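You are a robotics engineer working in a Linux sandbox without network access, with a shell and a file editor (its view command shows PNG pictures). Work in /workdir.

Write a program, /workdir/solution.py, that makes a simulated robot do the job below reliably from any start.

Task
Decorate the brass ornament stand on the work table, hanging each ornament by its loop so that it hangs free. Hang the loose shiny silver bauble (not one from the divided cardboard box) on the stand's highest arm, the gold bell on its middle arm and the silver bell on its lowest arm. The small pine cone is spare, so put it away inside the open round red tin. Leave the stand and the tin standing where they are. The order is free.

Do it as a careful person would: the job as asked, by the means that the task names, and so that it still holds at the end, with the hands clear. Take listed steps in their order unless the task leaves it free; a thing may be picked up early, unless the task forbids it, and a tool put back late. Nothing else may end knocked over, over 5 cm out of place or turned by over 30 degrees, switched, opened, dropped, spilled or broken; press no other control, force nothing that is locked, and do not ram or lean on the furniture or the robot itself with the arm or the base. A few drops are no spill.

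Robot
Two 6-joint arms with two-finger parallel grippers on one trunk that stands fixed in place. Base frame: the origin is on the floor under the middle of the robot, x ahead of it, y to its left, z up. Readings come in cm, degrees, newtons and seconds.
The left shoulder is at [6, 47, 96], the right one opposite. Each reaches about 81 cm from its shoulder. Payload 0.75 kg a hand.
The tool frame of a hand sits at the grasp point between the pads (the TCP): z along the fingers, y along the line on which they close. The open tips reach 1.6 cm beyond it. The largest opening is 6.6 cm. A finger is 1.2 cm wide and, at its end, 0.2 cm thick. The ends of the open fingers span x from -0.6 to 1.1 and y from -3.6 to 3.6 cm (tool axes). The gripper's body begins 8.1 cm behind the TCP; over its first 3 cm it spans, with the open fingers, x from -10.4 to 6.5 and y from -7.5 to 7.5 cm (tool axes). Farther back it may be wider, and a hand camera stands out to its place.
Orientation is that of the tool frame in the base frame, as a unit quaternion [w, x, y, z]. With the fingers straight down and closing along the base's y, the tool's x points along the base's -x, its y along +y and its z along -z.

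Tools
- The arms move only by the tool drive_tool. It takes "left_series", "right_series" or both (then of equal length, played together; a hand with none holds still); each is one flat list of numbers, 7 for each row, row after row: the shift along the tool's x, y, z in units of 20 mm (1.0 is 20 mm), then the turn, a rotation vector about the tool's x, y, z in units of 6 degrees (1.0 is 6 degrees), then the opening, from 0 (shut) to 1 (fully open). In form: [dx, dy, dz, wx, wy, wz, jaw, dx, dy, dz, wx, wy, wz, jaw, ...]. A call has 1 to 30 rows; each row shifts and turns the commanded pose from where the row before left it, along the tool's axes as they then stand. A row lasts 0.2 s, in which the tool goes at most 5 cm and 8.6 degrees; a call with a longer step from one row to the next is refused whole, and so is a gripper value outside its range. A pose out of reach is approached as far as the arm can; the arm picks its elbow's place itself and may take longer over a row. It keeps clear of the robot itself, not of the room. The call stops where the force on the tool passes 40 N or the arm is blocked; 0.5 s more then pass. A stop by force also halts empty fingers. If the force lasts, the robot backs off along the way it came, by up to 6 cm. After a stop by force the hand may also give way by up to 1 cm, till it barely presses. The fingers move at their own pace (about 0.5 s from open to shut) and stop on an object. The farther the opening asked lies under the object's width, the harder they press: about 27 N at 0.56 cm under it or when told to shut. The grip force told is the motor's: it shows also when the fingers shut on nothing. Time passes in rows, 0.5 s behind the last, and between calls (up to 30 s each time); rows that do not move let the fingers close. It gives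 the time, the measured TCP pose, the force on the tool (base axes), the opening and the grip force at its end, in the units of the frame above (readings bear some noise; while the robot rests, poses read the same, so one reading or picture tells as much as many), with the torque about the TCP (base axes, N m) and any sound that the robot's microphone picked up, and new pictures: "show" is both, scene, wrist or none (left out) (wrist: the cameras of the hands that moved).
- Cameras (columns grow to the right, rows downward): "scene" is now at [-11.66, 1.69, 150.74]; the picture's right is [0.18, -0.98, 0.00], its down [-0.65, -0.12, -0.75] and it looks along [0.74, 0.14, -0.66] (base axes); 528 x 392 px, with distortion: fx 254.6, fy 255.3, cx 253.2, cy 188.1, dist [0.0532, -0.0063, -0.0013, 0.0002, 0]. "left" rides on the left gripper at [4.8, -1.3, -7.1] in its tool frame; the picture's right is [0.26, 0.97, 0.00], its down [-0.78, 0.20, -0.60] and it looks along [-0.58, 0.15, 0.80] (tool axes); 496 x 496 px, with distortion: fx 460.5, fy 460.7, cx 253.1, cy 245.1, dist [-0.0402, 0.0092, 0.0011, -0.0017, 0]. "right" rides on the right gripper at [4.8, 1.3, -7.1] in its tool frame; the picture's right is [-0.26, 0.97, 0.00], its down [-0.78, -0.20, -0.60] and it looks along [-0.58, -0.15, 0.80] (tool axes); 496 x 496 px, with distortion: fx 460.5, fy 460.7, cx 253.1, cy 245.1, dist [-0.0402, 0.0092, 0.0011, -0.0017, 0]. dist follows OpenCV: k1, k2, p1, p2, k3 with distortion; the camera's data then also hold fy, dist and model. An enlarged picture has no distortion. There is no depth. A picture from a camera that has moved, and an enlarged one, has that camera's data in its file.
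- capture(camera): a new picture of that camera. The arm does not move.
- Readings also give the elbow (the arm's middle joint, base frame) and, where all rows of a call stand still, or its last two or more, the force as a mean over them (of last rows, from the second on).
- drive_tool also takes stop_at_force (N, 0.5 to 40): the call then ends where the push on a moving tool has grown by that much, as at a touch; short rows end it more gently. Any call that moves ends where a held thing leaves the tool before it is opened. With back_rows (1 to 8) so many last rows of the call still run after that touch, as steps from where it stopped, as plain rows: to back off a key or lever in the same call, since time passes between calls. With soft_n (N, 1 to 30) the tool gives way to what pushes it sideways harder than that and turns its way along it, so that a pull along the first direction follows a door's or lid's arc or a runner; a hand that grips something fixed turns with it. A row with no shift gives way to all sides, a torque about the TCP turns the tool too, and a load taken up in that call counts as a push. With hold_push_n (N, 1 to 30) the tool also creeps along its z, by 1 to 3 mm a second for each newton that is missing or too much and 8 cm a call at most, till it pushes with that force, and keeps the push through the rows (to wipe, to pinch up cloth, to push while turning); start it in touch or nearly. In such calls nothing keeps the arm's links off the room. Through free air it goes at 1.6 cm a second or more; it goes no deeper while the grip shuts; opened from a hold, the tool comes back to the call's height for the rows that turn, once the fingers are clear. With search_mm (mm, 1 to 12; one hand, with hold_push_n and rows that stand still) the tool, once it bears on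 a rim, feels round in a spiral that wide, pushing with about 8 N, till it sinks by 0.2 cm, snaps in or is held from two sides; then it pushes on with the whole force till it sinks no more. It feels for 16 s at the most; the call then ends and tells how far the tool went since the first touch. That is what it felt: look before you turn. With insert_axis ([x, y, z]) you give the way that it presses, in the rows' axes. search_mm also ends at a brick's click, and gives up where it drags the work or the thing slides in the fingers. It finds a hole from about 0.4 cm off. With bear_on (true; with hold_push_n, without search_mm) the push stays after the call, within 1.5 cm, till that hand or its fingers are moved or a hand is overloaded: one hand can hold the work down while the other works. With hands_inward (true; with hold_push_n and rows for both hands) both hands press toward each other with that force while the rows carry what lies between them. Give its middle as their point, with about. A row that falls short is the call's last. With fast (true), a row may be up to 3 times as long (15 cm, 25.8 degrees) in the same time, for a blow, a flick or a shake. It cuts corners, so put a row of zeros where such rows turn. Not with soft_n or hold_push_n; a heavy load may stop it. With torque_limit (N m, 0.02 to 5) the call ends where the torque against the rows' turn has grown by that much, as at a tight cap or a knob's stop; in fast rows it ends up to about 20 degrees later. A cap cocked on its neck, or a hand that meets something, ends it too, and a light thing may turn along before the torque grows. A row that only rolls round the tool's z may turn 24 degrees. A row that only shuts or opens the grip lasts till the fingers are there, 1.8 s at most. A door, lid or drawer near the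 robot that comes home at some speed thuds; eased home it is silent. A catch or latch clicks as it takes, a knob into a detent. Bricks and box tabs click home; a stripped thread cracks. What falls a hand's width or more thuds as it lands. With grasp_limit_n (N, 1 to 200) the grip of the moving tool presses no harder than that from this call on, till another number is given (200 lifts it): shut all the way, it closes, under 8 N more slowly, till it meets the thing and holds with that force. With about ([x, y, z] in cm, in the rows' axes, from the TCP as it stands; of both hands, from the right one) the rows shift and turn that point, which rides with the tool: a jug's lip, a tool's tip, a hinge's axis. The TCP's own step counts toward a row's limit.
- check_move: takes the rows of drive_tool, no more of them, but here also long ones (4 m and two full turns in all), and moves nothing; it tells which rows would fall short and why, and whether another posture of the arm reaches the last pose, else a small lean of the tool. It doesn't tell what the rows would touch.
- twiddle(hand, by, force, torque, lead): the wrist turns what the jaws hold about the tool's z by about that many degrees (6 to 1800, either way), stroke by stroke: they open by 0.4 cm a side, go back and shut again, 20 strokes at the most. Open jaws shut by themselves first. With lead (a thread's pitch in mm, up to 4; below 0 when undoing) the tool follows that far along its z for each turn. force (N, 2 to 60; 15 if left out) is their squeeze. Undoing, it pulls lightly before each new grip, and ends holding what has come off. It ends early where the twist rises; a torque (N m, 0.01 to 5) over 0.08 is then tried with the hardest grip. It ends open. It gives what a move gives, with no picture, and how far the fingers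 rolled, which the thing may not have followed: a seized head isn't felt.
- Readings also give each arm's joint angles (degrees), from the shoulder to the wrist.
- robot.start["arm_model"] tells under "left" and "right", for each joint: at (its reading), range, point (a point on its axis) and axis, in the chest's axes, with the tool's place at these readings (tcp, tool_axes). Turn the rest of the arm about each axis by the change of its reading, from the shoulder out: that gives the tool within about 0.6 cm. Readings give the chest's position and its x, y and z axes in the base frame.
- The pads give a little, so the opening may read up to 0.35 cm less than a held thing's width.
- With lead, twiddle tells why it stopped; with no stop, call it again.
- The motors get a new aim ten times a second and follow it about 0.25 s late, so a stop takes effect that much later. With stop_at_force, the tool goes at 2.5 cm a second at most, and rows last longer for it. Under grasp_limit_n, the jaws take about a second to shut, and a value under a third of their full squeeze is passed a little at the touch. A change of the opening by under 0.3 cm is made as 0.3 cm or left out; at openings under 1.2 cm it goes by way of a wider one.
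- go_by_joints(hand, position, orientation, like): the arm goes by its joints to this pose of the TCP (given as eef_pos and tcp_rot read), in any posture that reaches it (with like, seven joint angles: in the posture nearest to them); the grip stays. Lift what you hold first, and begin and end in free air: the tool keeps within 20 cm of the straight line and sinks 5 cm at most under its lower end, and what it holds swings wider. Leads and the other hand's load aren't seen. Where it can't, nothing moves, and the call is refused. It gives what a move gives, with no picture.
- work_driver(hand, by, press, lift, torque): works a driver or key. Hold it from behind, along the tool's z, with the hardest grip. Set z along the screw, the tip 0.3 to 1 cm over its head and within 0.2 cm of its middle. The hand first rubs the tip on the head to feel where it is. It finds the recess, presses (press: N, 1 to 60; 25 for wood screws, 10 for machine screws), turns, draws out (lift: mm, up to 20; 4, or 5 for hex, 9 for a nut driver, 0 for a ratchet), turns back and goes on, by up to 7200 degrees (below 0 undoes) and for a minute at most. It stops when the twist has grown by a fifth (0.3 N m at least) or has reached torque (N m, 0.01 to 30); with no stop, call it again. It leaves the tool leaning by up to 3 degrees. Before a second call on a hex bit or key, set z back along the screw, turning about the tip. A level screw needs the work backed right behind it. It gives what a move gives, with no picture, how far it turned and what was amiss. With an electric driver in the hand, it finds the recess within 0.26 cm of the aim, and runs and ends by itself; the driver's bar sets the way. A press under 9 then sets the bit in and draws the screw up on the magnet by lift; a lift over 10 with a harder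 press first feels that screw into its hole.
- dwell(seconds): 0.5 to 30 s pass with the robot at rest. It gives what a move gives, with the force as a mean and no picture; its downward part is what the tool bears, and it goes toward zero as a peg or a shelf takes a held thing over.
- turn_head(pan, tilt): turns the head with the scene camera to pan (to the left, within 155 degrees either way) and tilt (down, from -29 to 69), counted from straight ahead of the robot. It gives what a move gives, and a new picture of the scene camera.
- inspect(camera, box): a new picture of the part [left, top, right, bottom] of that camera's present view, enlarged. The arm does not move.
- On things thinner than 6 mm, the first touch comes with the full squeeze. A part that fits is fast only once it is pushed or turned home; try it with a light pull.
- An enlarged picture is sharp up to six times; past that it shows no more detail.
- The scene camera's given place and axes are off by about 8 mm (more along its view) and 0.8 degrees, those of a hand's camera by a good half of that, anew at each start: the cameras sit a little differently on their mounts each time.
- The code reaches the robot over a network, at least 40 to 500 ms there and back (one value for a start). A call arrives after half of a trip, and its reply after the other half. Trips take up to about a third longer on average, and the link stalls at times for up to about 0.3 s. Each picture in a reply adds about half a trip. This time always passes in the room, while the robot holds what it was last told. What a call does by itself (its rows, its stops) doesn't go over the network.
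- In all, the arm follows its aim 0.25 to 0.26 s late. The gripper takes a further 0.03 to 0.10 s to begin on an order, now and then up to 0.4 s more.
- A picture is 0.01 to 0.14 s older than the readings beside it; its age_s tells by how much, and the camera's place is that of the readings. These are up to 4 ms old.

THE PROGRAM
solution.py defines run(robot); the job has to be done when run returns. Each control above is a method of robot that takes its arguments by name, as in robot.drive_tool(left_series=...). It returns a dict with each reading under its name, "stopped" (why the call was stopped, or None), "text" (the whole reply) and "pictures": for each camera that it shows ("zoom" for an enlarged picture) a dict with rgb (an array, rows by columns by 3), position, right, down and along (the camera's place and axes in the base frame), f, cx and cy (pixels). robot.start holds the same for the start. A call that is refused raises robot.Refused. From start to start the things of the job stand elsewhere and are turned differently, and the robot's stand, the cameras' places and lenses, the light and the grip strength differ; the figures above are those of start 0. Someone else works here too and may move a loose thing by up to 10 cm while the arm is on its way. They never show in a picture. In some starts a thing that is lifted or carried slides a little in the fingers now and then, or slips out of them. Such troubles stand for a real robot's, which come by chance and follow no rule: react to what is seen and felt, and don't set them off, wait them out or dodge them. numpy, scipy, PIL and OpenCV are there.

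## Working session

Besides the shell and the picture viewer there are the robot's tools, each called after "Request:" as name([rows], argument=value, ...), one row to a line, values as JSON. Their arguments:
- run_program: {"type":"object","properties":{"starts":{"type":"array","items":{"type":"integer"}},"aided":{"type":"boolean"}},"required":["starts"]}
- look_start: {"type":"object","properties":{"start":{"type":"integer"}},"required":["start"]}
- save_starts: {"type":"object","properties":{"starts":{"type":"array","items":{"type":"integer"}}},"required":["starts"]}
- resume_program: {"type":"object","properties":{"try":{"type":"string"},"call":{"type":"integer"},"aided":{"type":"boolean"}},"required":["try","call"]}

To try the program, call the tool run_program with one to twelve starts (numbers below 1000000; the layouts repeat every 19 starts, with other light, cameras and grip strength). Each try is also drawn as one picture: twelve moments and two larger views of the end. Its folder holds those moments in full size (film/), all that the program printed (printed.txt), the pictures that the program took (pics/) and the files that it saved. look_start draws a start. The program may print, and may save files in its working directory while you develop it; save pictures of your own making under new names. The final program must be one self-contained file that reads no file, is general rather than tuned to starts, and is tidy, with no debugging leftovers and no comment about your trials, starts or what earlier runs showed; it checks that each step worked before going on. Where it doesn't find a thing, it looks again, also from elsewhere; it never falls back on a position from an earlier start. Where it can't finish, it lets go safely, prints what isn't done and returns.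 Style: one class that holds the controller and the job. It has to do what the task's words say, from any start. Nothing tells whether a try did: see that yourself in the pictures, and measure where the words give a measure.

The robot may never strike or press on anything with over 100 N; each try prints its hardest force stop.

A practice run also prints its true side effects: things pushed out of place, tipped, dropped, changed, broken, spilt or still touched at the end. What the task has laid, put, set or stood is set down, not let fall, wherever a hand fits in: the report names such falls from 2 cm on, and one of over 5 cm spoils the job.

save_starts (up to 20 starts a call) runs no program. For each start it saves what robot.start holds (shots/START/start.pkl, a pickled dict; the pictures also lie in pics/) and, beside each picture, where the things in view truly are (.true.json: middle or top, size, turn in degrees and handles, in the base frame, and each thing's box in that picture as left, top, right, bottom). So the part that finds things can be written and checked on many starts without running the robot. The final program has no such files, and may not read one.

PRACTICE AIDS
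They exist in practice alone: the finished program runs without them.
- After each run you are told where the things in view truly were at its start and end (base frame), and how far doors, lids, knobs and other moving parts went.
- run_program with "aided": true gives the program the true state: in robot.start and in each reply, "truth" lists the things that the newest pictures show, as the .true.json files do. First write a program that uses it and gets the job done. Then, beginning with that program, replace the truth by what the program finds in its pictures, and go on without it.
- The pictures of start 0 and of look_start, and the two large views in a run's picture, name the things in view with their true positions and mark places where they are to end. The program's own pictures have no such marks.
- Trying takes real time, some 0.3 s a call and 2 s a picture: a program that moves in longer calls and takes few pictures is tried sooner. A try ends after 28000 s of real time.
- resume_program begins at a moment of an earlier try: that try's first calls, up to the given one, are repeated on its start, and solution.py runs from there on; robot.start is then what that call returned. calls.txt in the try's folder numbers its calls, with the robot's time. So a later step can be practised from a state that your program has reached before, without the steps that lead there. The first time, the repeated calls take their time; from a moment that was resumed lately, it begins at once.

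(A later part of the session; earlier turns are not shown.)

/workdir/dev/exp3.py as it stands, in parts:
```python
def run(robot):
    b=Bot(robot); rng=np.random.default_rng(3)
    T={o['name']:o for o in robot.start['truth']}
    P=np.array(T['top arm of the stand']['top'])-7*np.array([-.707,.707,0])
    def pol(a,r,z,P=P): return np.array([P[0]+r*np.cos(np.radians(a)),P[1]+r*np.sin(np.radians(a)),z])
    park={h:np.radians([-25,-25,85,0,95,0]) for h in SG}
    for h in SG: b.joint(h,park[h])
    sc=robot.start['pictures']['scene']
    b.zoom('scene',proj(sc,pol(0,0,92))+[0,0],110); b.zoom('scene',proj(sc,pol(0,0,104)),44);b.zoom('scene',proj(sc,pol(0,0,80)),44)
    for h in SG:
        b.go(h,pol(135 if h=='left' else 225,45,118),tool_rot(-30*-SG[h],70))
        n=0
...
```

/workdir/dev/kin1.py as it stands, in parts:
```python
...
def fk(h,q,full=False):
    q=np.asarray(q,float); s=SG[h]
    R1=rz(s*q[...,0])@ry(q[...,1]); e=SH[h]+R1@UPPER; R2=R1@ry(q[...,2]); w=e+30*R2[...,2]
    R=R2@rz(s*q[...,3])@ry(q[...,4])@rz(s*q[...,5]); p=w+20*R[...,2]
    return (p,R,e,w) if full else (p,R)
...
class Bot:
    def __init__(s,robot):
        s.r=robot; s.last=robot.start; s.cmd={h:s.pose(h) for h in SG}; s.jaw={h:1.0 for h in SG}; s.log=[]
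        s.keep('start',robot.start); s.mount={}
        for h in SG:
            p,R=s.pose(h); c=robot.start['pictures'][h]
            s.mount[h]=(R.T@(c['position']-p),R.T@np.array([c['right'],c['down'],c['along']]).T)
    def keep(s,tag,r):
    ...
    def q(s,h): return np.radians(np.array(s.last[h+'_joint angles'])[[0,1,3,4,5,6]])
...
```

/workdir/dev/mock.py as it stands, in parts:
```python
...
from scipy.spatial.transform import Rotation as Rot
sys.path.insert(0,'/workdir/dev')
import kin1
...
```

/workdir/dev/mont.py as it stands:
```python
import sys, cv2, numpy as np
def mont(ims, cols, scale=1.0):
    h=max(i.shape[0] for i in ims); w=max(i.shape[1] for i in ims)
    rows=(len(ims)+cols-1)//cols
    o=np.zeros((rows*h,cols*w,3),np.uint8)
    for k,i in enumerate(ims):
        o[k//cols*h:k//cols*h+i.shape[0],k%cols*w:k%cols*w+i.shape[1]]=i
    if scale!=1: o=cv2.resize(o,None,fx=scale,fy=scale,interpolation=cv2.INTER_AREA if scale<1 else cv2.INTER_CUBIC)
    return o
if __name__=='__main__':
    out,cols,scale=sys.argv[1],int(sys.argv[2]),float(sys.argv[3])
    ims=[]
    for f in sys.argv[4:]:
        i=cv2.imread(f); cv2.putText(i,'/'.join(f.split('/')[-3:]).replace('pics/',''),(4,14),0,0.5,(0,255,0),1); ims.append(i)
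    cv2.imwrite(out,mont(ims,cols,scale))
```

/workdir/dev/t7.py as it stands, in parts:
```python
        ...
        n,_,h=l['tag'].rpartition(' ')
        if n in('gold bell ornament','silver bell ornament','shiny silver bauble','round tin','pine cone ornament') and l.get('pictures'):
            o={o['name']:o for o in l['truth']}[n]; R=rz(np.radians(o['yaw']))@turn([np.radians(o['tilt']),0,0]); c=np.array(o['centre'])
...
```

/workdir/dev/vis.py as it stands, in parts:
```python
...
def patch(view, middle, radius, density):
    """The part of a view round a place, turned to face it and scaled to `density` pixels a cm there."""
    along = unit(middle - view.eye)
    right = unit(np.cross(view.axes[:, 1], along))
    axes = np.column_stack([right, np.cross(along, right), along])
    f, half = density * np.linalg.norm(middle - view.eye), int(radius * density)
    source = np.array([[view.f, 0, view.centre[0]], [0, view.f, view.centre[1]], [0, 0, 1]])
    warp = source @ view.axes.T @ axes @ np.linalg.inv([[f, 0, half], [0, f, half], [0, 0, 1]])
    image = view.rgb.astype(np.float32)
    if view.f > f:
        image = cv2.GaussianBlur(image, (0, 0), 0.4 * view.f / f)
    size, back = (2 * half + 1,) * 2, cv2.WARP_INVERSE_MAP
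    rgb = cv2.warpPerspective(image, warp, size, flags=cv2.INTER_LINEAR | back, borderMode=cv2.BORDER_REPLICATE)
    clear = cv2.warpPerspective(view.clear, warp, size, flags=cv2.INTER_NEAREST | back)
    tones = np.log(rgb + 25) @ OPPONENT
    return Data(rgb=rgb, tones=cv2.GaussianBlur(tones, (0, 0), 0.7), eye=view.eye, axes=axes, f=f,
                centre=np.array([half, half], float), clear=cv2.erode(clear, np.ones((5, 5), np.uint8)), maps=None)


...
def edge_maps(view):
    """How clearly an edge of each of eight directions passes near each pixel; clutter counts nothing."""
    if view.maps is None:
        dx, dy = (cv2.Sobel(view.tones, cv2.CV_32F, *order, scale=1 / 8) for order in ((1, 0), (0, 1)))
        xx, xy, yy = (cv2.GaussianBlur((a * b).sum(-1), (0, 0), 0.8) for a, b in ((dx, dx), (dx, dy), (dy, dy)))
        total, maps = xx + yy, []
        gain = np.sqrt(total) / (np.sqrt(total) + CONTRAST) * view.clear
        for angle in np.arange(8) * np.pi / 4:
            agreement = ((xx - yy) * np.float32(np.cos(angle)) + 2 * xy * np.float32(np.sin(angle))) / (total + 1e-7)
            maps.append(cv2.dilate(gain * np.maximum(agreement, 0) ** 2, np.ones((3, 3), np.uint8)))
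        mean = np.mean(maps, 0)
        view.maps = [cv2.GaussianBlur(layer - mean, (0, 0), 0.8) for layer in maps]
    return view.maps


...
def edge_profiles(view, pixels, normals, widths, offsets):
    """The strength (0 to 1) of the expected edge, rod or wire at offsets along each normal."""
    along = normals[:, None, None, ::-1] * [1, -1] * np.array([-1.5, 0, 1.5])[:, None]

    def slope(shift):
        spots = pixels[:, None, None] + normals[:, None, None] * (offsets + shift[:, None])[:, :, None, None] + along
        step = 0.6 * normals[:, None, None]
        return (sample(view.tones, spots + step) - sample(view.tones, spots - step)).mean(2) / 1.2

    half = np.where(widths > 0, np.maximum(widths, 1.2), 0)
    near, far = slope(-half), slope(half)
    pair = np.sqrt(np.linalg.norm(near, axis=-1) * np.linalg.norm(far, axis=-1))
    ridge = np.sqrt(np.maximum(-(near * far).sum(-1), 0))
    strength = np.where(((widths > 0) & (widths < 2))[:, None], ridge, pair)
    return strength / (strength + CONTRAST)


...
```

View /workdir/v/a.png

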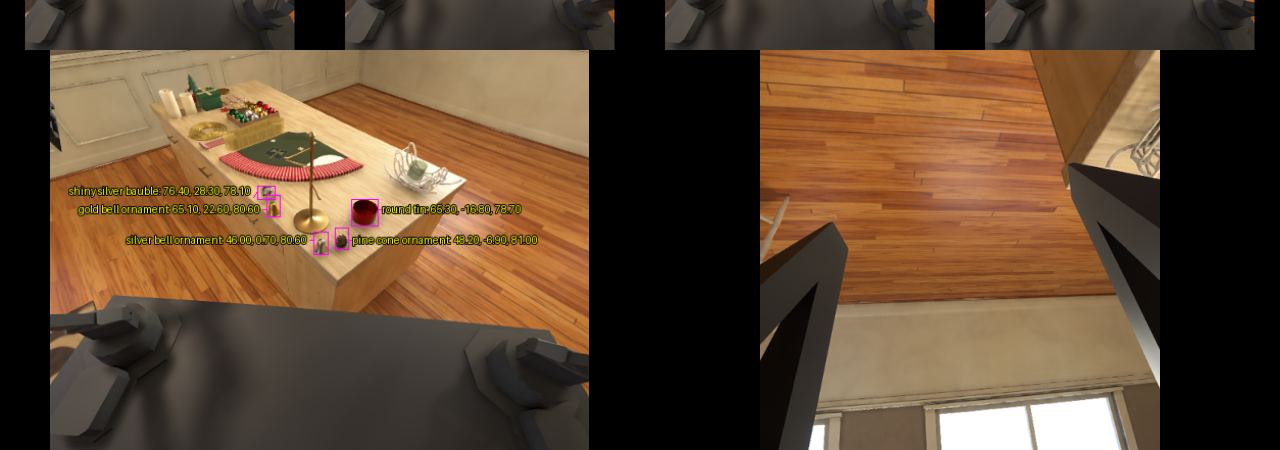

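```bash
mkdir -p /workdir/src && cd /workdir/src && cat > p1_base.py <<'E'
"""Hangs three ornaments on the brass stand and puts the spare pine cone into the tin.

Things are found by fitting their outlines to pictures. Pictures of the stand and of the fingers also
calibrate the arms and cameras. One hand carries, while the other hand's camera watches the loop.
Lengths are in cm, angles in radians, and poses are 4 x 4 frames in the robot's base frame.
"""
from itertools import product
from types import SimpleNamespace as Data

import cv2
import numpy as np
from numpy.linalg import inv, norm
from scipy.spatial.transform import Rotation

X, Y, Z = np.eye(3)
DEGREE = np.pi / 180


# ---------------------------------------------------------------- frames

def unit(vector):
    return vector / norm(vector, axis=-1, keepdims=True)


def frame(place=(0, 0, 0), spin=(0, 0, 0)):
    """Frames from places and rotation vectors."""
    place, spin = np.broadcast_arrays(np.asarray(place, float), np.asarray(spin, float))
    pose = np.zeros(place.shape[:-1] + (4, 4))
    pose[..., :3, :3] = Rotation.from_rotvec(np.array(spin).reshape(-1, 3)).as_matrix().reshape(place.shape + (3,))
    pose[..., :3, 3], pose[..., 3, 3] = place, 1
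    return pose


def from_axes(place, *axes):
    pose = frame(place)
    pose[..., :3, :3] = np.stack(axes, -1)
    return pose


def about(axis, angle):
    return frame(spin=np.multiply.outer(angle, axis))


def around(pivot, spin):
    return frame(pivot, spin) @ frame(-pivot)


def place_of(pose):
    return pose[..., :3, 3]


def spin_of(pose):
    return Rotation.from_matrix(pose[..., :3, :3]).as_rotvec()


def apply(pose, points):
    return points @ np.swapaxes(pose[..., :3, :3], -1, -2) + place_of(pose)


def difference(pose, other, anchor):
    """The shift of an anchor point and the turn that lead from the other pose to this one."""
    return np.r_[apply(pose, anchor) - apply(other, anchor), spin_of(pose @ inv(other))]


def grid(*ranges):
    return np.array(list(product(*ranges)), float).T


def circle(count):
    angle = np.arange(count) * 2 * np.pi / count
    return np.column_stack([np.cos(angle), np.sin(angle), 0 * angle])


def balls(centres, radius):
    centres = np.reshape(centres, (-1, 3))
    return np.column_stack([centres, np.broadcast_to(radius, len(centres))])


def carried(pose, spheres):
    return balls(apply(pose, spheres[:, :3]), spheres[:, 3])


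E
cat > p2_shapes.py <<'E'
# ---------------------------------------------------------------- the things

TABLE_HEIGHT = 76.0
LOOP_RADIUS, WIRE_RADIUS = 1.88, 0.08
ROD_RADIUS, ROD_LENGTH, ROD_TIP = 0.25, 10.0, np.array([10.8, 0, 0.8])
ARMS = {'highest': frame(33 * Z), 'middle': frame(26 * Z, -65 * DEGREE * Z), 'lowest': frame(20 * Z, 65 * DEGREE * Z)}
RING = circle(48)[:, [0, 2, 1]]


def make_shape(profile, middle, size, solid=None, creases=(), rods=(), loop=None, ball=None, pitch=0.25, **more):
    """A turned body (radius and height pairs, from the foot up) with straight rods, a wire loop or a ball.

    All of it lies within `size` of the height `middle` on its axis; `solid` holds spheres that stand for it."""
    points, tangents, radii = [np.zeros((0, 3))], [np.zeros((0, 3))], [np.zeros(0)]
    for start, end, radius, gap in rods:
        count = max(2, round(norm(end - start) / gap))
        points.append(start + np.outer((np.arange(count) + 0.5) / count, end - start))
        tangents.append(np.tile(unit(end - start), (count, 1)))
        radii.append(np.full(count, radius))
    if loop:
        points.append(loop * Z + LOOP_RADIUS * RING)
        tangents.append(np.cross(RING, Y))
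        radii.append(np.full(len(RING), WIRE_RADIUS))
    return Data(profile=np.array(profile, float), middle=middle * Z, size=size, solid=solid, creases=creases, loop=loop,
                ball=ball, pitch=pitch, wires=(np.vstack(points), np.vstack(tangents), np.concatenate(radii)), **more)


def make_stand():
    rods = [(3.3 * Z, 35.9 * Z, 0.55, 1.0)]
    solid = [balls(np.linspace(3 * Z, 38 * Z, 24), 0.9), balls(6.5 * circle(18) + 0.2 * Z, 1.1),
             balls(3.6 * circle(7) - 0.5 * Z, 2.3)]
    for arm in ARMS.values():
        root, bend, tip = apply(arm, np.array([0.9 * X, ROD_LENGTH * X, ROD_TIP]))
        rods += [(root, bend, ROD_RADIUS, 0.5), (bend, tip, ROD_RADIUS, 0.3)]
        solid.append(balls([*np.linspace(root, bend, 8), tip], 0.45))
    profile = [(0, 0), (7.5, 0), (7.5, 0.8), (1.6, 1.8), (0.55, 3), (0, 3.01), (0, 36.09), (0.55, 36.1), (1, 37.1),
               (0, 38.5)]
    return make_shape(profile, 20, 22, np.vstack(solid), (2,), rods, pitch=0.5)


def make_fingers(opening):
    """The edges of both fingertips that a hand's camera sees, in the tool frame."""
    inner, outer = np.array([-0.17, opening / 2, 1.6]), np.array([0.82, opening / 2, 1.6])
    ridge = outer + 0.16 * Y
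    edges = [(inner, outer, 0.06), (inner, inner + [-1.21, 0.33, -3.5], 0.15), (ridge, ridge + [0.41, 0.85, -2], 0.08)]
    return make_shape([(0, 0), (0, 0.01)], 1.0, 4.5,
                      rods=[(a * side, b * side, 0, gap) for a, b, gap in edges for side in ([1, 1, 1], [1, -1, 1])])


def upright(count):
    return about(Z, np.arange(count) * np.pi / count)


def lying(height, tilt, rolls):
    heading, roll = grid(np.arange(0, 360, 22.5), rolls) * DEGREE
    return frame(height * Z) @ about(Z, heading) @ about(X, tilt * DEGREE) @ about(Z, roll)


def grasps(height, depth, pitches, rolls, best_pitch):
    """Tool poses in a thing's own frame that hold it at a height on its axis, `depth` beyond the TCP."""
    bearing, pitch, roll = grid(range(0, 360, 12), pitches, rolls)
    poses = (frame(height * Z) @ about(Z, bearing * DEGREE) @ about(Y, (90 + pitch) * DEGREE)
             @ about(Z, roll * DEGREE) @ frame([-0.25, 0, -depth]))
    return Data(poses=poses, costs=((pitch - best_pitch) / 45) ** 2)


STAND = make_stand()
BELL = make_shape([(0, 0), (2.8, 0), (2.06, 1.44), (1.82, 2.6), (1.59, 3.97), (1.09, 5.05), (0, 5.5)], 4.0, 5.5,
                  balls([0.6 * Z, 3.5 * Z], [2.8, 2.0]), (5,), loop=7.24, density=18, widths=(2.4, 5.2),
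                  rests=[upright(8), lying(2.72, 102, (0, 45, 90, 135))],
                  grasps=grasps(3.6, 0.4, range(-50, 66, 8), (0, 180), 25))
BAUBLE = make_shape([(0, 2.9), (0.57, 2.9), (0.57, 3.72), (0, 3.72)], 1.0, 6.6, balls(0 * Z, 3.0), (2,), loop=5.6,
                    ball=3.0, density=18, widths=(5.2, 6.3), rests=[lying(3.0, 113, (0,))],
                    grasps=grasps(0, 0.4, range(-60, 61, 10), range(0, 360, 15), 0))
CONE = make_shape([(0, 0), (1, 0), (2, 1), (2.25, 2.2), (2, 3.7), (1.2, 5.2), (0.5, 6.2), (0, 6.2)], 4.0, 6.0,
                  balls([2.2 * Z, 4.4 * Z], [2.5, 1.8]), loop=8.0, density=6, widths=(2.4, 5.6),
                  rests=[upright(8), lying(2.7, 100, (0, 60, 120))],
                  grasps=grasps(3.6, 0.7, range(-60, 71, 10), (0, 180), 30))
TIN = make_shape([(0, 0), (5.2, 0), (5.2, 5.5), (0, 5.5)], 2.75, 6.0,
                 balls([5.3 * circle(30) + height * Z for height in (2.8, 5.2)], 0.4), (2,), pitch=0.4, density=12,
                 rests=[upright(1)])


def solid_loop(shape):
    return balls(shape.loop * Z + LOOP_RADIUS * RING[::4], 0.3) if shape.loop else np.zeros((0, 4))


E
cat > p3_arm.py <<'E'
# ---------------------------------------------------------------- the arms

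OTHER = {'left': 'right', 'right': 'left'}
SIDE = {'left': -1, 'right': 1}
UPPER_ARM, FOREARM, HAND_LENGTH, FULL_OPENING = np.array([5.95, 0, 30]), 30.0, 20.0, 6.6
UPPER_ARM_SLANT = np.arctan2(UPPER_ARM[0], UPPER_ARM[2])
LOWEST, HIGHEST = np.radians([[-170, -98, 24, -168, 14, -168], [170, 66, 160, 168, 120, 168]])
PARKED = np.radians([-25, -25, 85, 0, 95, 0])
TRUNK = balls(np.linspace([4, -60, 74], [4, 60, 74], 13), 14)


def shoulder(hand):
    return np.array([6.0, -47.0 * SIDE[hand], 96.0])


def links(hand, joints):
    """The frames of the upper arm, the forearm and the tool."""
    angles = np.moveaxis(joints * [SIDE[hand], 1, 1, SIDE[hand], 1, SIDE[hand]], -1, 0)
    upper = frame(shoulder(hand)) @ about(Z, angles[0]) @ about(Y, angles[1])
    fore = upper @ frame(UPPER_ARM) @ about(Y, angles[2])
    wrist = fore @ frame(FOREARM * Z) @ about(Z, angles[3]) @ about(Y, angles[4]) @ about(Z, angles[5])
    return upper, fore, wrist @ frame(HAND_LENGTH * Z)


def solve(hand, tool):
    """The joint angles for tool poses, elbow up; out of reach, the elbow comes out straight."""
    wrist = apply(tool, -HAND_LENGTH * Z) - shoulder(hand)
    span, upper = norm(wrist, axis=-1), norm(UPPER_ARM)
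    bend = np.arccos(np.clip((span ** 2 - upper ** 2 - FOREARM ** 2) / (2 * upper * FOREARM), -1, 1))
    waist = np.arctan2(wrist[..., 1], wrist[..., 0])
    lean = np.arccos(wrist[..., 2] / span) - np.arctan2(FOREARM * np.sin(bend), upper + FOREARM * np.cos(bend))
    rest = about(Y, -lean - bend) @ about(Z, -waist) @ tool
    return np.stack([SIDE[hand] * waist, lean - UPPER_ARM_SLANT, bend + UPPER_ARM_SLANT,
                     SIDE[hand] * np.arctan2(rest[..., 1, 2], rest[..., 0, 2]),
                     np.arccos(np.clip(rest[..., 2, 2], -1, 1)),
                     SIDE[hand] * np.arctan2(rest[..., 2, 1], -rest[..., 2, 0])], -1)


def strain(joints):
    """A cost that grows towards the ends of the joints' ranges and is infinite beyond them."""
    room = np.minimum(joints - LOWEST, HIGHEST - joints) / (15 * DEGREE)
    return np.where((room > 0).all(-1), 2 * (np.maximum(1 - room, 0) ** 2).sum(-1), np.inf)


def lag(hand, joints):
    """How far the joints rest beyond their command, by weight and friction, after falling and after rising angles."""
    upper, fore, tool = links(hand, joints)
    levers = np.array([upper[:3, :3] @ unit(UPPER_ARM), fore[:3, 2], tool[:3, 2]]) @ np.cross(upper[:3, 1], Z)
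    return np.radians([[0.15, levers @ [1.76, 1.94, 0.75] - 1.01, levers @ [0, 0.75, 0.07] + 0.05, 0.2, 0.35, 0.2],
                       [-0.15, levers @ [0.57, 0.17, 0.2] - 0.72, levers @ [0, 0.49, 0.07] - 0.65, -0.2, -0.2, -0.2]])


def arm_boxes(hand, joints, opening, load=()):
    """An arm as rounded boxes (frames, half sizes, radii), with spheres in the tool frame as its load."""
    upper, fore, tool = links(hand, joints)
    parts = [([0, 0, -10.3], [3, 7.5, 2.2], 0), ([-6.6, 0, -11], [4.6, 2.6, 3], 0), ([0, 0, -17.5], [3.2, 3.2, 5.5], 0),
             ([4.35, 1.3 * SIDE[hand], -8.9], [2.35, 2, 2.1], 0)]
    for (near, far), side in product([(0, 1.5), (1.5, 3.2), (3.2, 5.5), (5.5, 9.7)], (-1, 1)):
        depth = 0.25 * near + 0.75 * far
        low = np.array([-0.17 - 0.345 * depth, opening / 2 + 0.095 * near, 1.6 - far])
        high = np.array([0.82 + 0.205 * depth, opening / 2 + min(0.16 + 0.425 * depth, 2.6), 1.6 - near])
        parts.append(((low + high) / 2 * [1, side, 1], (high - low) / 2, 0))
    parts += [(sphere[:3], [0, 0, 0], sphere[3]) for sphere in load]
    centres, halves, radii = zip(*parts)
    limbs = np.stack([upper @ frame(UPPER_ARM / 2, UPPER_ARM_SLANT * Y), fore @ frame(FOREARM / 2 * Z)], -3)
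    return Data(frames=np.concatenate([limbs, tool[..., None, :, :] @ frame(centres)], -3),
                halves=np.vstack([15 * Z, 15 * Z, halves]), radii=np.r_[4.5, 4, radii])


def arm_balls(hand, joints):
    """Generous spheres round an arm, for the other one to keep away from."""
    upper, fore, tool = links(hand, joints)
    hand_points = np.array([[0, 0, -15], [0, 5, -10], [0, -5, -10], [-7, 0, -11], [4, 0, -9], [0, 0, -2]])
    return balls(np.vstack([np.linspace(place_of(upper), place_of(fore), 4), apply(tool, hand_points),
                            np.linspace(place_of(fore), apply(fore, FOREARM * Z), 5)[1:]]), 7.5)


def clearance(boxes, spheres, floor):
    """The least distance from each set of boxes to the spheres and the table top."""
    axes, places = boxes.frames[..., :3, :3].astype(np.float32), place_of(boxes.frames).astype(np.float32)
    outside = np.abs(spheres[:, :3].astype(np.float32) @ axes - places[..., None, :] @ axes)
    outside = np.maximum(outside - boxes.halves[:, None].astype(np.float32), 0)
    gaps = np.sqrt(np.einsum('...i,...i', outside, outside)) - spheres[:, 3].astype(np.float32)
    heights = places[..., 2] - (np.abs(axes[..., 2, :]) * boxes.halves).sum(-1) - floor
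    return (np.minimum(gaps.min(-1), heights) - boxes.radii).min(-1)


def hidden(eyes, points, boxes):
    """Whether one of the boxes lies between an eye and a point."""
    back, halves = inv(boxes.frames), boxes.halves + boxes.radii[:, None] + 0.15
    start, end = (np.einsum('bij,...j->...bi', back[:, :3, :3], ends) + place_of(back) for ends in (eyes, points))
    crossings = np.array([-halves - start, halves - start]) / (end - start + 1e-9)
    enter, leave = crossings.min(0).max(-1), crossings.max(0).min(-1)
    return ((enter < leave) & (enter > 0) & (enter < 1)).any(-1)


def joined(*sets):
    return Data(**{key: np.concatenate([vars(boxes)[key] for boxes in sets]) for key in vars(sets[0])})


def resampled(path, lengths, shares):
    """The rows of a path at shares of its length; `lengths` are those of its legs."""
    travelled = np.r_[0, np.cumsum(lengths + 1e-9)]
    return np.column_stack([np.interp(shares * travelled[-1], travelled, column) for column in path.T])


E
cat > p4_vis.py <<'E'
# ---------------------------------------------------------------- pictures

OPPONENT = np.array([[1 / 3, 0.7, -0.4], [1 / 3, 0, 0.8], [1 / 3, -0.7, -0.4]], np.float32)
CONTRAST = 0.03


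def make_view(picture):
    """A picture as a pinhole view, whose pose has the axes right, down and along."""
    rgb = np.ascontiguousarray(picture['rgb'], np.uint8)
    f, cx, cy = picture['f'], picture['cx'], picture['cy']
    if 'dist' in picture:
        lens, ideal = (np.array([[f, 0, cx], [0, fy, cy], [0, 0, 1]]) for fy in (picture['fy'], f))
        maps = cv2.initUndistortRectifyMap(lens, np.array(picture['dist'], float), None, ideal, rgb.shape[1::-1],
                                           cv2.CV_32FC1)
        rgb = cv2.remap(rgb, *maps, cv2.INTER_CUBIC, borderMode=cv2.BORDER_REPLICATE)
    pose = from_axes(picture['position'], picture['right'], picture['down'], picture['along'])
    return Data(rgb=rgb, pose=frame(place_of(pose), spin_of(pose)), f=f, centre=np.array([cx, cy]), boxes=None)


def project(view, points):
    local = apply(inv(view.pose), points)
    return view.centre + view.f * local[..., :2] / np.maximum(local[..., 2:], 1.0)


def ray(view, pixel):
    return unit(view.pose[:3, :3] @ np.r_[pixel - view.centre, view.f])


def in_sight(view, points):
    pixels = project(view, points)
    inside = ((pixels > 3) & (pixels < np.array(view.rgb.shape[1::-1]) - 4)).all(-1)
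    return inside if view.boxes is None else inside & ~hidden(place_of(view.pose), points, view.boxes)


def patch(view, middle, radius, density):
    """The part of a view round a place, turned to face it and scaled to `density` pixels a cm there."""
    eye = place_of(view.pose)
    along = unit(middle - eye)
    right = unit(np.cross(view.pose[:3, 1], along))
    pose = from_axes(eye, right, np.cross(along, right), along)
    f, half = density * norm(middle - eye), int(radius * density)
    source = np.array([[view.f, 0, view.centre[0]], [0, view.f, view.centre[1]], [0, 0, 1]])
    warp = source @ (inv(view.pose) @ pose)[:3, :3] @ inv([[f, 0, half], [0, f, half], [0, 0, 1]])
    image = view.rgb.astype(np.float32)
    if view.f > f:
        image = cv2.GaussianBlur(image, (0, 0), 0.4 * view.f / f)
    size, back = (2 * half + 1,) * 2, cv2.WARP_INVERSE_MAP
    rgb = cv2.warpPerspective(image, warp, size, flags=cv2.INTER_LINEAR | back, borderMode=cv2.BORDER_REPLICATE)
    clear = cv2.warpPerspective(np.ones(image.shape[:2], np.uint8), warp, size, flags=cv2.INTER_NEAREST | back)
    return Data(rgb=rgb, tones=cv2.GaussianBlur(np.log(rgb + 25) @ OPPONENT, (0, 0), 0.7), pose=pose, f=f, whole=view,
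                centre=np.array([half, half], float), clear=cv2.erode(clear, np.ones((5, 5), np.uint8)), maps=None)


def sample(image, pixels):
    flat = np.asarray(pixels, np.float32).reshape(len(pixels), -1, 2)
    values = cv2.remap(image, flat, None, cv2.INTER_LINEAR, borderMode=cv2.BORDER_REPLICATE)
    return values.reshape(pixels.shape[:-1] + image.shape[2:])


# ---------------------------------------------------------------- outlines

def outline(shape, eye):
    """Points, tangents and rod radii (0 at a plain edge) of what an eye sees of a shape, in the shape's frame."""
    bearing, distance = np.arctan2(eye[1], eye[0]), np.hypot(eye[0], eye[1]) + 1e-6
    profile, sides = shape.profile, np.diff(shape.profile, axis=0)
    normals = unit(sides[:, ::-1] * [1, -1])
    facing = normals[:, 0] * profile[:-1, 0] - normals[:, 1] * (eye[2] - profile[:-1, 1])
    limits = np.arccos(np.clip(facing / (np.maximum(normals[:, 0], 1e-6) * distance), -1, 1))
    points, tangents = [], []
    for start, side, limit in zip(profile, sides, limits):
        count = round(norm(side) / shape.pitch)
        if 0 < limit < np.pi and count and start[0] + side[0] / 2 > 0.1:
            along = start + np.outer((np.arange(count) + 0.5) / count, side)
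            for angle in (bearing - limit, bearing + limit):
                spread = np.array([[np.cos(angle), np.sin(angle), 0], Z])
                points.append(along @ spread)
                tangents.append(np.tile(unit(side) @ spread, (count, 1)))
    for index, (radius, height) in enumerate(profile[1:-1], 1):
        low, high = sorted(limits[index - 1:index + 1])
        low = 0 if index in shape.creases else low
        convex = sides[index - 1, 0] * sides[index, 1] > sides[index - 1, 1] * sides[index, 0]
        count = round((high - low) * radius / shape.pitch) if convex else 0
        angle = low + (np.arange(count) + 0.5) / max(count, 1) * (high - low)
        angle = bearing + np.r_[angle, -angle]
        points.append(np.column_stack([radius * np.cos(angle), radius * np.sin(angle), height + 0 * angle]))
        tangents.append(np.column_stack([-np.sin(angle), np.cos(angle), 0 * angle]))
    if shape.ball:
        towards, sine = unit(eye), min(shape.ball / norm(eye), 0.95)
        across = unit(np.cross(towards, [0.31, 0.52, 0.79]))
        rim = circle(72) @ [across, np.cross(towards, across), towards]
        points.append(shape.ball * (sine * towards + np.sqrt(1 - sine ** 2) * rim))
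        tangents.append(np.cross(towards, rim))
    points, tangents = np.vstack(points + [shape.wires[0]]), np.vstack(tangents + [shape.wires[1]])
    radii = np.r_[np.zeros(len(points) - len(shape.wires[2])), shape.wires[2]]
    sight = points[:, None] + unit(eye - points)[:, None] * np.linspace(0.4, 8, 20)[:, None]
    wall = np.interp(sight[..., 2], profile[:, 1], profile[:, 0], left=0, right=0)
    inside = (np.hypot(sight[..., 0], sight[..., 1]) < wall - 0.06) | (norm(sight, axis=-1) < (shape.ball or 0) - 0.06)
    seen = ~inside.any(1)
    return points[seen], tangents[seen], radii[seen]


def drawn(part, shape, pose):
    """The outline in a patch: points, pixels, unit normals, half widths (0 at a plain edge) and what is in sight."""
    eye = place_of(part.pose)
    points, tangents, radii = outline(shape, apply(inv(pose), eye))
    points, ahead = apply(pose, points), apply(pose, points + 0.05 * tangents)
    pixels = project(part, points)
    normals = unit(project(part, ahead) - pixels + 1e-9)[:, ::-1] * [1, -1]
    widths = radii * part.f / np.maximum((points - eye) @ part.pose[:3, 2], 1)
    return points, pixels, normals, widths, in_sight(part.whole, points)


def edge_maps(part):
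    """How clearly an edge of each of eight directions passes near each pixel; clutter counts nothing."""
    if part.maps is None:
        dx, dy = (cv2.Sobel(part.tones, cv2.CV_32F, *order, scale=1 / 8) for order in ((1, 0), (0, 1)))
        xx, xy, yy = (cv2.GaussianBlur((a * b).sum(-1), (0, 0), 0.8) for a, b in ((dx, dx), (dx, dy), (dy, dy)))
        total, maps = xx + yy, []
        gain = np.sqrt(total) / (np.sqrt(total) + CONTRAST) * part.clear
        for angle in np.arange(8) * np.pi / 4:
            agreement = ((xx - yy) * np.float32(np.cos(angle)) + 2 * xy * np.float32(np.sin(angle))) / (total + 1e-7)
            maps.append(cv2.dilate(gain * np.maximum(agreement, 0) ** 2, np.ones((3, 3), np.uint8)))
        mean = np.mean(maps, 0)
        part.maps = [cv2.GaussianBlur(layer - mean, (0, 0), 0.8) for layer in maps]
    return part.maps


def slide(part, shape, pose, reach):
    """Slides an outline over a patch by up to `reach` pixels; gives the best score and its pixel shift."""
    _, pixels, normals, widths, _ = drawn(part, shape, pose)
    thick = widths > 2
    flank = (widths * thick)[:, None] * normals
    pixels, normals = np.vstack([pixels + flank, (pixels - flank)[thick]]), np.vstack([normals, normals[thick]])
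    layers = np.round(np.arctan2(normals[:, 1], normals[:, 0]) * 8 / np.pi).astype(int) % 8
    maps, size = edge_maps(part), len(part.tones)
    total = np.zeros((2 * reach + 1,) * 2, np.float32)
    for (x, y), layer in zip(np.round(pixels).astype(int) - reach, layers):
        left, top, right, bottom = max(x, 0), max(y, 0), min(x + len(total), size), min(y + len(total), size)
        if left < right and top < bottom:
            total[top - y:bottom - y, left - x:right - x] += maps[layer][top:bottom, left:right]
    _, score, _, where = cv2.minMaxLoc(total)
    return score / max(len(pixels), 1), np.array(where, float) - reach


def edge_profiles(part, pixels, normals, widths, offsets):
    """The strength (0 to 1) of the expected edge, rod or wire at offsets along each normal."""
    across = normals[:, None, None]
    along = across[..., ::-1] * [1, -1] * np.array([-1.5, 0, 1.5])[:, None]

    def slope(shift):
        spots = pixels[:, None, None] + across * (offsets + shift[:, None])[:, :, None, None] + along
        return (sample(part.tones, spots + 0.6 * across) - sample(part.tones, spots - 0.6 * across)).mean(2) / 1.2

    half = np.where(widths > 0, np.maximum(widths, 1.2), 0)
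    near, far = slope(-half), slope(half)
    pair = np.sqrt(norm(near, axis=-1) * norm(far, axis=-1))
    ridge = np.sqrt(np.maximum(-(near * far).sum(-1), 0))
    strength = np.where(((widths > 0) & (widths < 2))[:, None], ridge, pair)
    return strength / (strength + CONTRAST)


def match_edges(part, shape, pose, reach):
    """For each outline point: its pixel distance to the nearest edge, that edge's strength, how the distance
    changes with the pose, whether it belongs to the loop and whether it is in sight."""
    points, pixels, normals, widths, visible = drawn(part, shape, pose)
    offsets = np.arange(-2 * reach - 1, 2 * reach + 1.1, 0.5)
    strength = edge_profiles(part, pixels, normals, widths, offsets)
    before, here, after = strength[:, :-2], strength[:, 1:-1], strength[:, 2:]
    peaks = here * ((here >= before) & (here > after))
    best = np.arange(len(points)), np.argmax(peaks * np.exp(-0.5 * (offsets[1:-1] / reach) ** 2), 1)
    bend = np.minimum(before[best] + after[best] - 2 * here[best], -1e-6)
    errors = offsets[1:-1][best[1]] + np.clip(0.25 * (before[best] - after[best]) / bend, -0.25, 0.25)
    local = apply(inv(part.pose), points)
    depth = np.maximum(local[:, 2:], 1)
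    slopes = np.hstack([normals, -(normals * local[:, :2]).sum(1, keepdims=True) / depth]) * part.f / depth
    slopes = slopes @ part.pose[:3, :3].T
    rows = np.hstack([slopes, np.cross(points - apply(pose, shape.middle), slopes)])
    return errors, peaks[best] * visible, rows, widths > 0, visible


def fit(parts, shape, pose, expected, deviations):
    """Draws a pose onto the edges in the patches, held to an expected one by six deviations (shift, turn).

    Gives the pose, its covariance, a score, the share of the outline that is in sight, and the shares of the
    outline and of the wires in sight that lie on edges."""
    weight = np.diag(np.asarray(deviations, float) ** -2)
    for reach in (6, 4, 3, 2, 1.5, 1.2, 1.2):
        matches = zip(*(match_edges(part, shape, pose, reach) for part in parts))
        errors, strength, rows, wire, visible = (np.concatenate(column) for column in matches)
        strayed, step = difference(pose, expected, shape.middle), np.zeros(6)
        for _ in range(4):
            weights = strength ** 2 / (1 + ((errors - rows @ step) / (0.45 * reach)) ** 2) ** 2
            normal = rows.T @ (rows * weights[:, None]) + weight
            step = np.linalg.solve(normal, rows.T @ (weights * errors) - weight @ strayed)
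        pose = frame(step[:3]) @ around(apply(pose, shape.middle), step[3:]) @ pose
    support = np.clip(strength * 2.5 - 0.5, 0, 1) * np.exp(-0.5 * (errors / 0.8) ** 2)
    return Data(pose=pose, covariance=inv(normal), parts=parts, shape=shape, seen=visible.mean(),
                share=support.sum() / (visible.sum() + 5), wire_share=support[wire].sum() / (visible[wire].sum() + 3),
                score=np.where(visible, support, 0.2).mean() - 0.004 * strayed @ weight @ strayed)


def candidates(view, shape, guesses, reach, density, resting):
    """Slides each guess over a view by up to `reach` cm; gives the resulting (score, pose) pairs, best first.

    Resting things keep their height; others swing round the eye, as they would if the camera were turned."""
    eye, middles = place_of(view.pose), apply(guesses, shape.middle)
    part = patch(view, middles.mean(0), shape.size + reach + norm(np.ptp(middles, axis=0)) / 2, density)
    found = []
    for guess, middle in zip(guesses, middles):
        score, shift = slide(part, shape, guess, round(reach * density))
        line = ray(part, project(part, middle) + shift)
        if resting and line[2] < -0.15:
            found.append((score, frame(eye + line * (middle[2] - eye[2]) / line[2] - middle) @ guess))
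        else:
            found.append((score, around(eye, np.cross(unit(middle - eye), line)) @ guess))
    return sorted(found, key=lambda pair: -pair[0])


def locate(views, shape, guesses, reach, density, deviations, expected=None, tries=4):
    """The best fit of a shape near the guesses. With no expected pose, it is taken to rest as they do."""
    fits = []
    for view in views:
        for _, pose in candidates(view, shape, guesses, reach, max(density / 2, 4), expected is None)[:tries]:
            parts = [patch(each, apply(pose, shape.middle), shape.size + 1.5, density) for each in views]
            fits.append(fit(parts, shape, pose, pose if expected is None else expected, deviations))
    return max(fits, key=lambda result: result.score)


E
cd /workdir; cat > dev/lib.py <<'E'
import sys,pickle,time,glob,json; sys.path.insert(0,'/workdir/dev')
exec(''.join(open(f).read() for f in sorted(glob.glob('/workdir/src/p[1-4]*.py'))))
from mont import mont
np.set_printoptions(linewidth=200,suppress=True,precision=2)
def overlay(r,k=0,size=330):
    v=r.parts[k]; sc=size/len(v.rgb)
    im=cv2.resize(np.clip(v.rgb,0,255).astype(np.uint8)[...,::-1],(size,size),interpolation=cv2.INTER_CUBIC if sc>1 else cv2.INTER_AREA).copy()
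    _,u,n,w,vis=drawn(v,r.shape,r.pose)
    for s in(-1,1):
        for x,o in zip((u+s*n*w[:,None]+.5)*sc-.5,vis):
            if np.abs(x).max()<1e4: cv2.circle(im,tuple(int(t) for t in np.round(x*8)),4,(255,255,0) if o else (0,0,255),-1,shift=3)
    cv2.putText(im,'%.2f w%.2f s%.2f'%(r.share,r.wire_share,r.seen),(3,size-5),0,.45,(0,255,0),1)
    return im
NAMES={'gold bell ornament':'gold bell','silver bell ornament':'silver bell','shiny silver bauble':'silver bauble','pine cone ornament':'pine cone','round tin':'tin'}
def true_poses(truth):
    T={o['name']:o for o in truth}; out={}
    for k,n in NAMES.items():
        if k in T:
            o=T[k]; P=frame(o['centre'],np.radians(o['yaw'])*Z)@about(X,np.radians(o['tilt']))
            out[n]=P@frame(-Z*(2.3 if 'bauble' in k else o['size'][2]/2))
    if 'top arm of the stand' in T:
        o=T['top arm of the stand']; a=np.radians(o['yaw']-90); out['stand']=frame(o['top'],a*Z)@frame([-7,0,-33.2])
    return out
E
cat > dev/u1.py <<'E'
exec(open('dev/lib.py').read())
import kin1
rng=np.random.default_rng(0); q=rng.uniform(LOWEST,HIGHEST,(500,6)); q[:,1]=rng.uniform(-.3,.7,500); q[:,2]=rng.uniform(.5,2,500)
for h in OTHER:
    T=links(h,q)[2]; p,R=kin1.fk(h,q); print(np.abs(place_of(T)-p).max(),np.abs(solve(h,T)-q).max())
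t=time.time(); b=arm_boxes('left',q,6.6); c=clearance(b,np.vstack([carried(frame([55,0,76]),STAND.solid),TIN.solid]),76); print(time.time()-t,c.shape, lag('left',np.radians([0,30,60,0,40,0]))/DEGREE)
ims=[]
for s in(8,5):
    L=pickle.load(open(f'runs/006_start{s}/log.pkl','rb'))
    for l in L:
        n,_,h=l['tag'].rpartition(' ')
        if n in NAMES and l.get('pictures'):
            v=make_view(l['pictures'][h]); P=true_poses(l['truth'])[NAMES[n]]; S={'bell':BELL,'bauble':BAUBLE,'cone':CONE,'tin':TIN}[NAMES[n].split()[-1]]
            t=time.time(); r=locate([v],S,np.array([around(place_of(v.pose),v.pose[:3,2]*a)@frame(v.pose[:3,2]*d)@P for a in(-.1,0,.1) for d in(-2,0,2)]),4,S.density,[2]*3+[.1]*3,P); ims.append(overlay(r,0,260))
print(time.time()-t); cv2.imwrite('v/a.png',mont(ims,6))
E
timeout 100 python3 dev/u1.py
```

```text
0.0 5.662137425588298e-15
0.0 5.662137425588298e-15
0.05192232131958008 (500,) [[ 0.15  2.66  0.85  0.2   0.35  0.2 ]
 [-0.15 -0.02 -0.11 -0.2  -0.2  -0.2 ]]
0.11146426200866699
```

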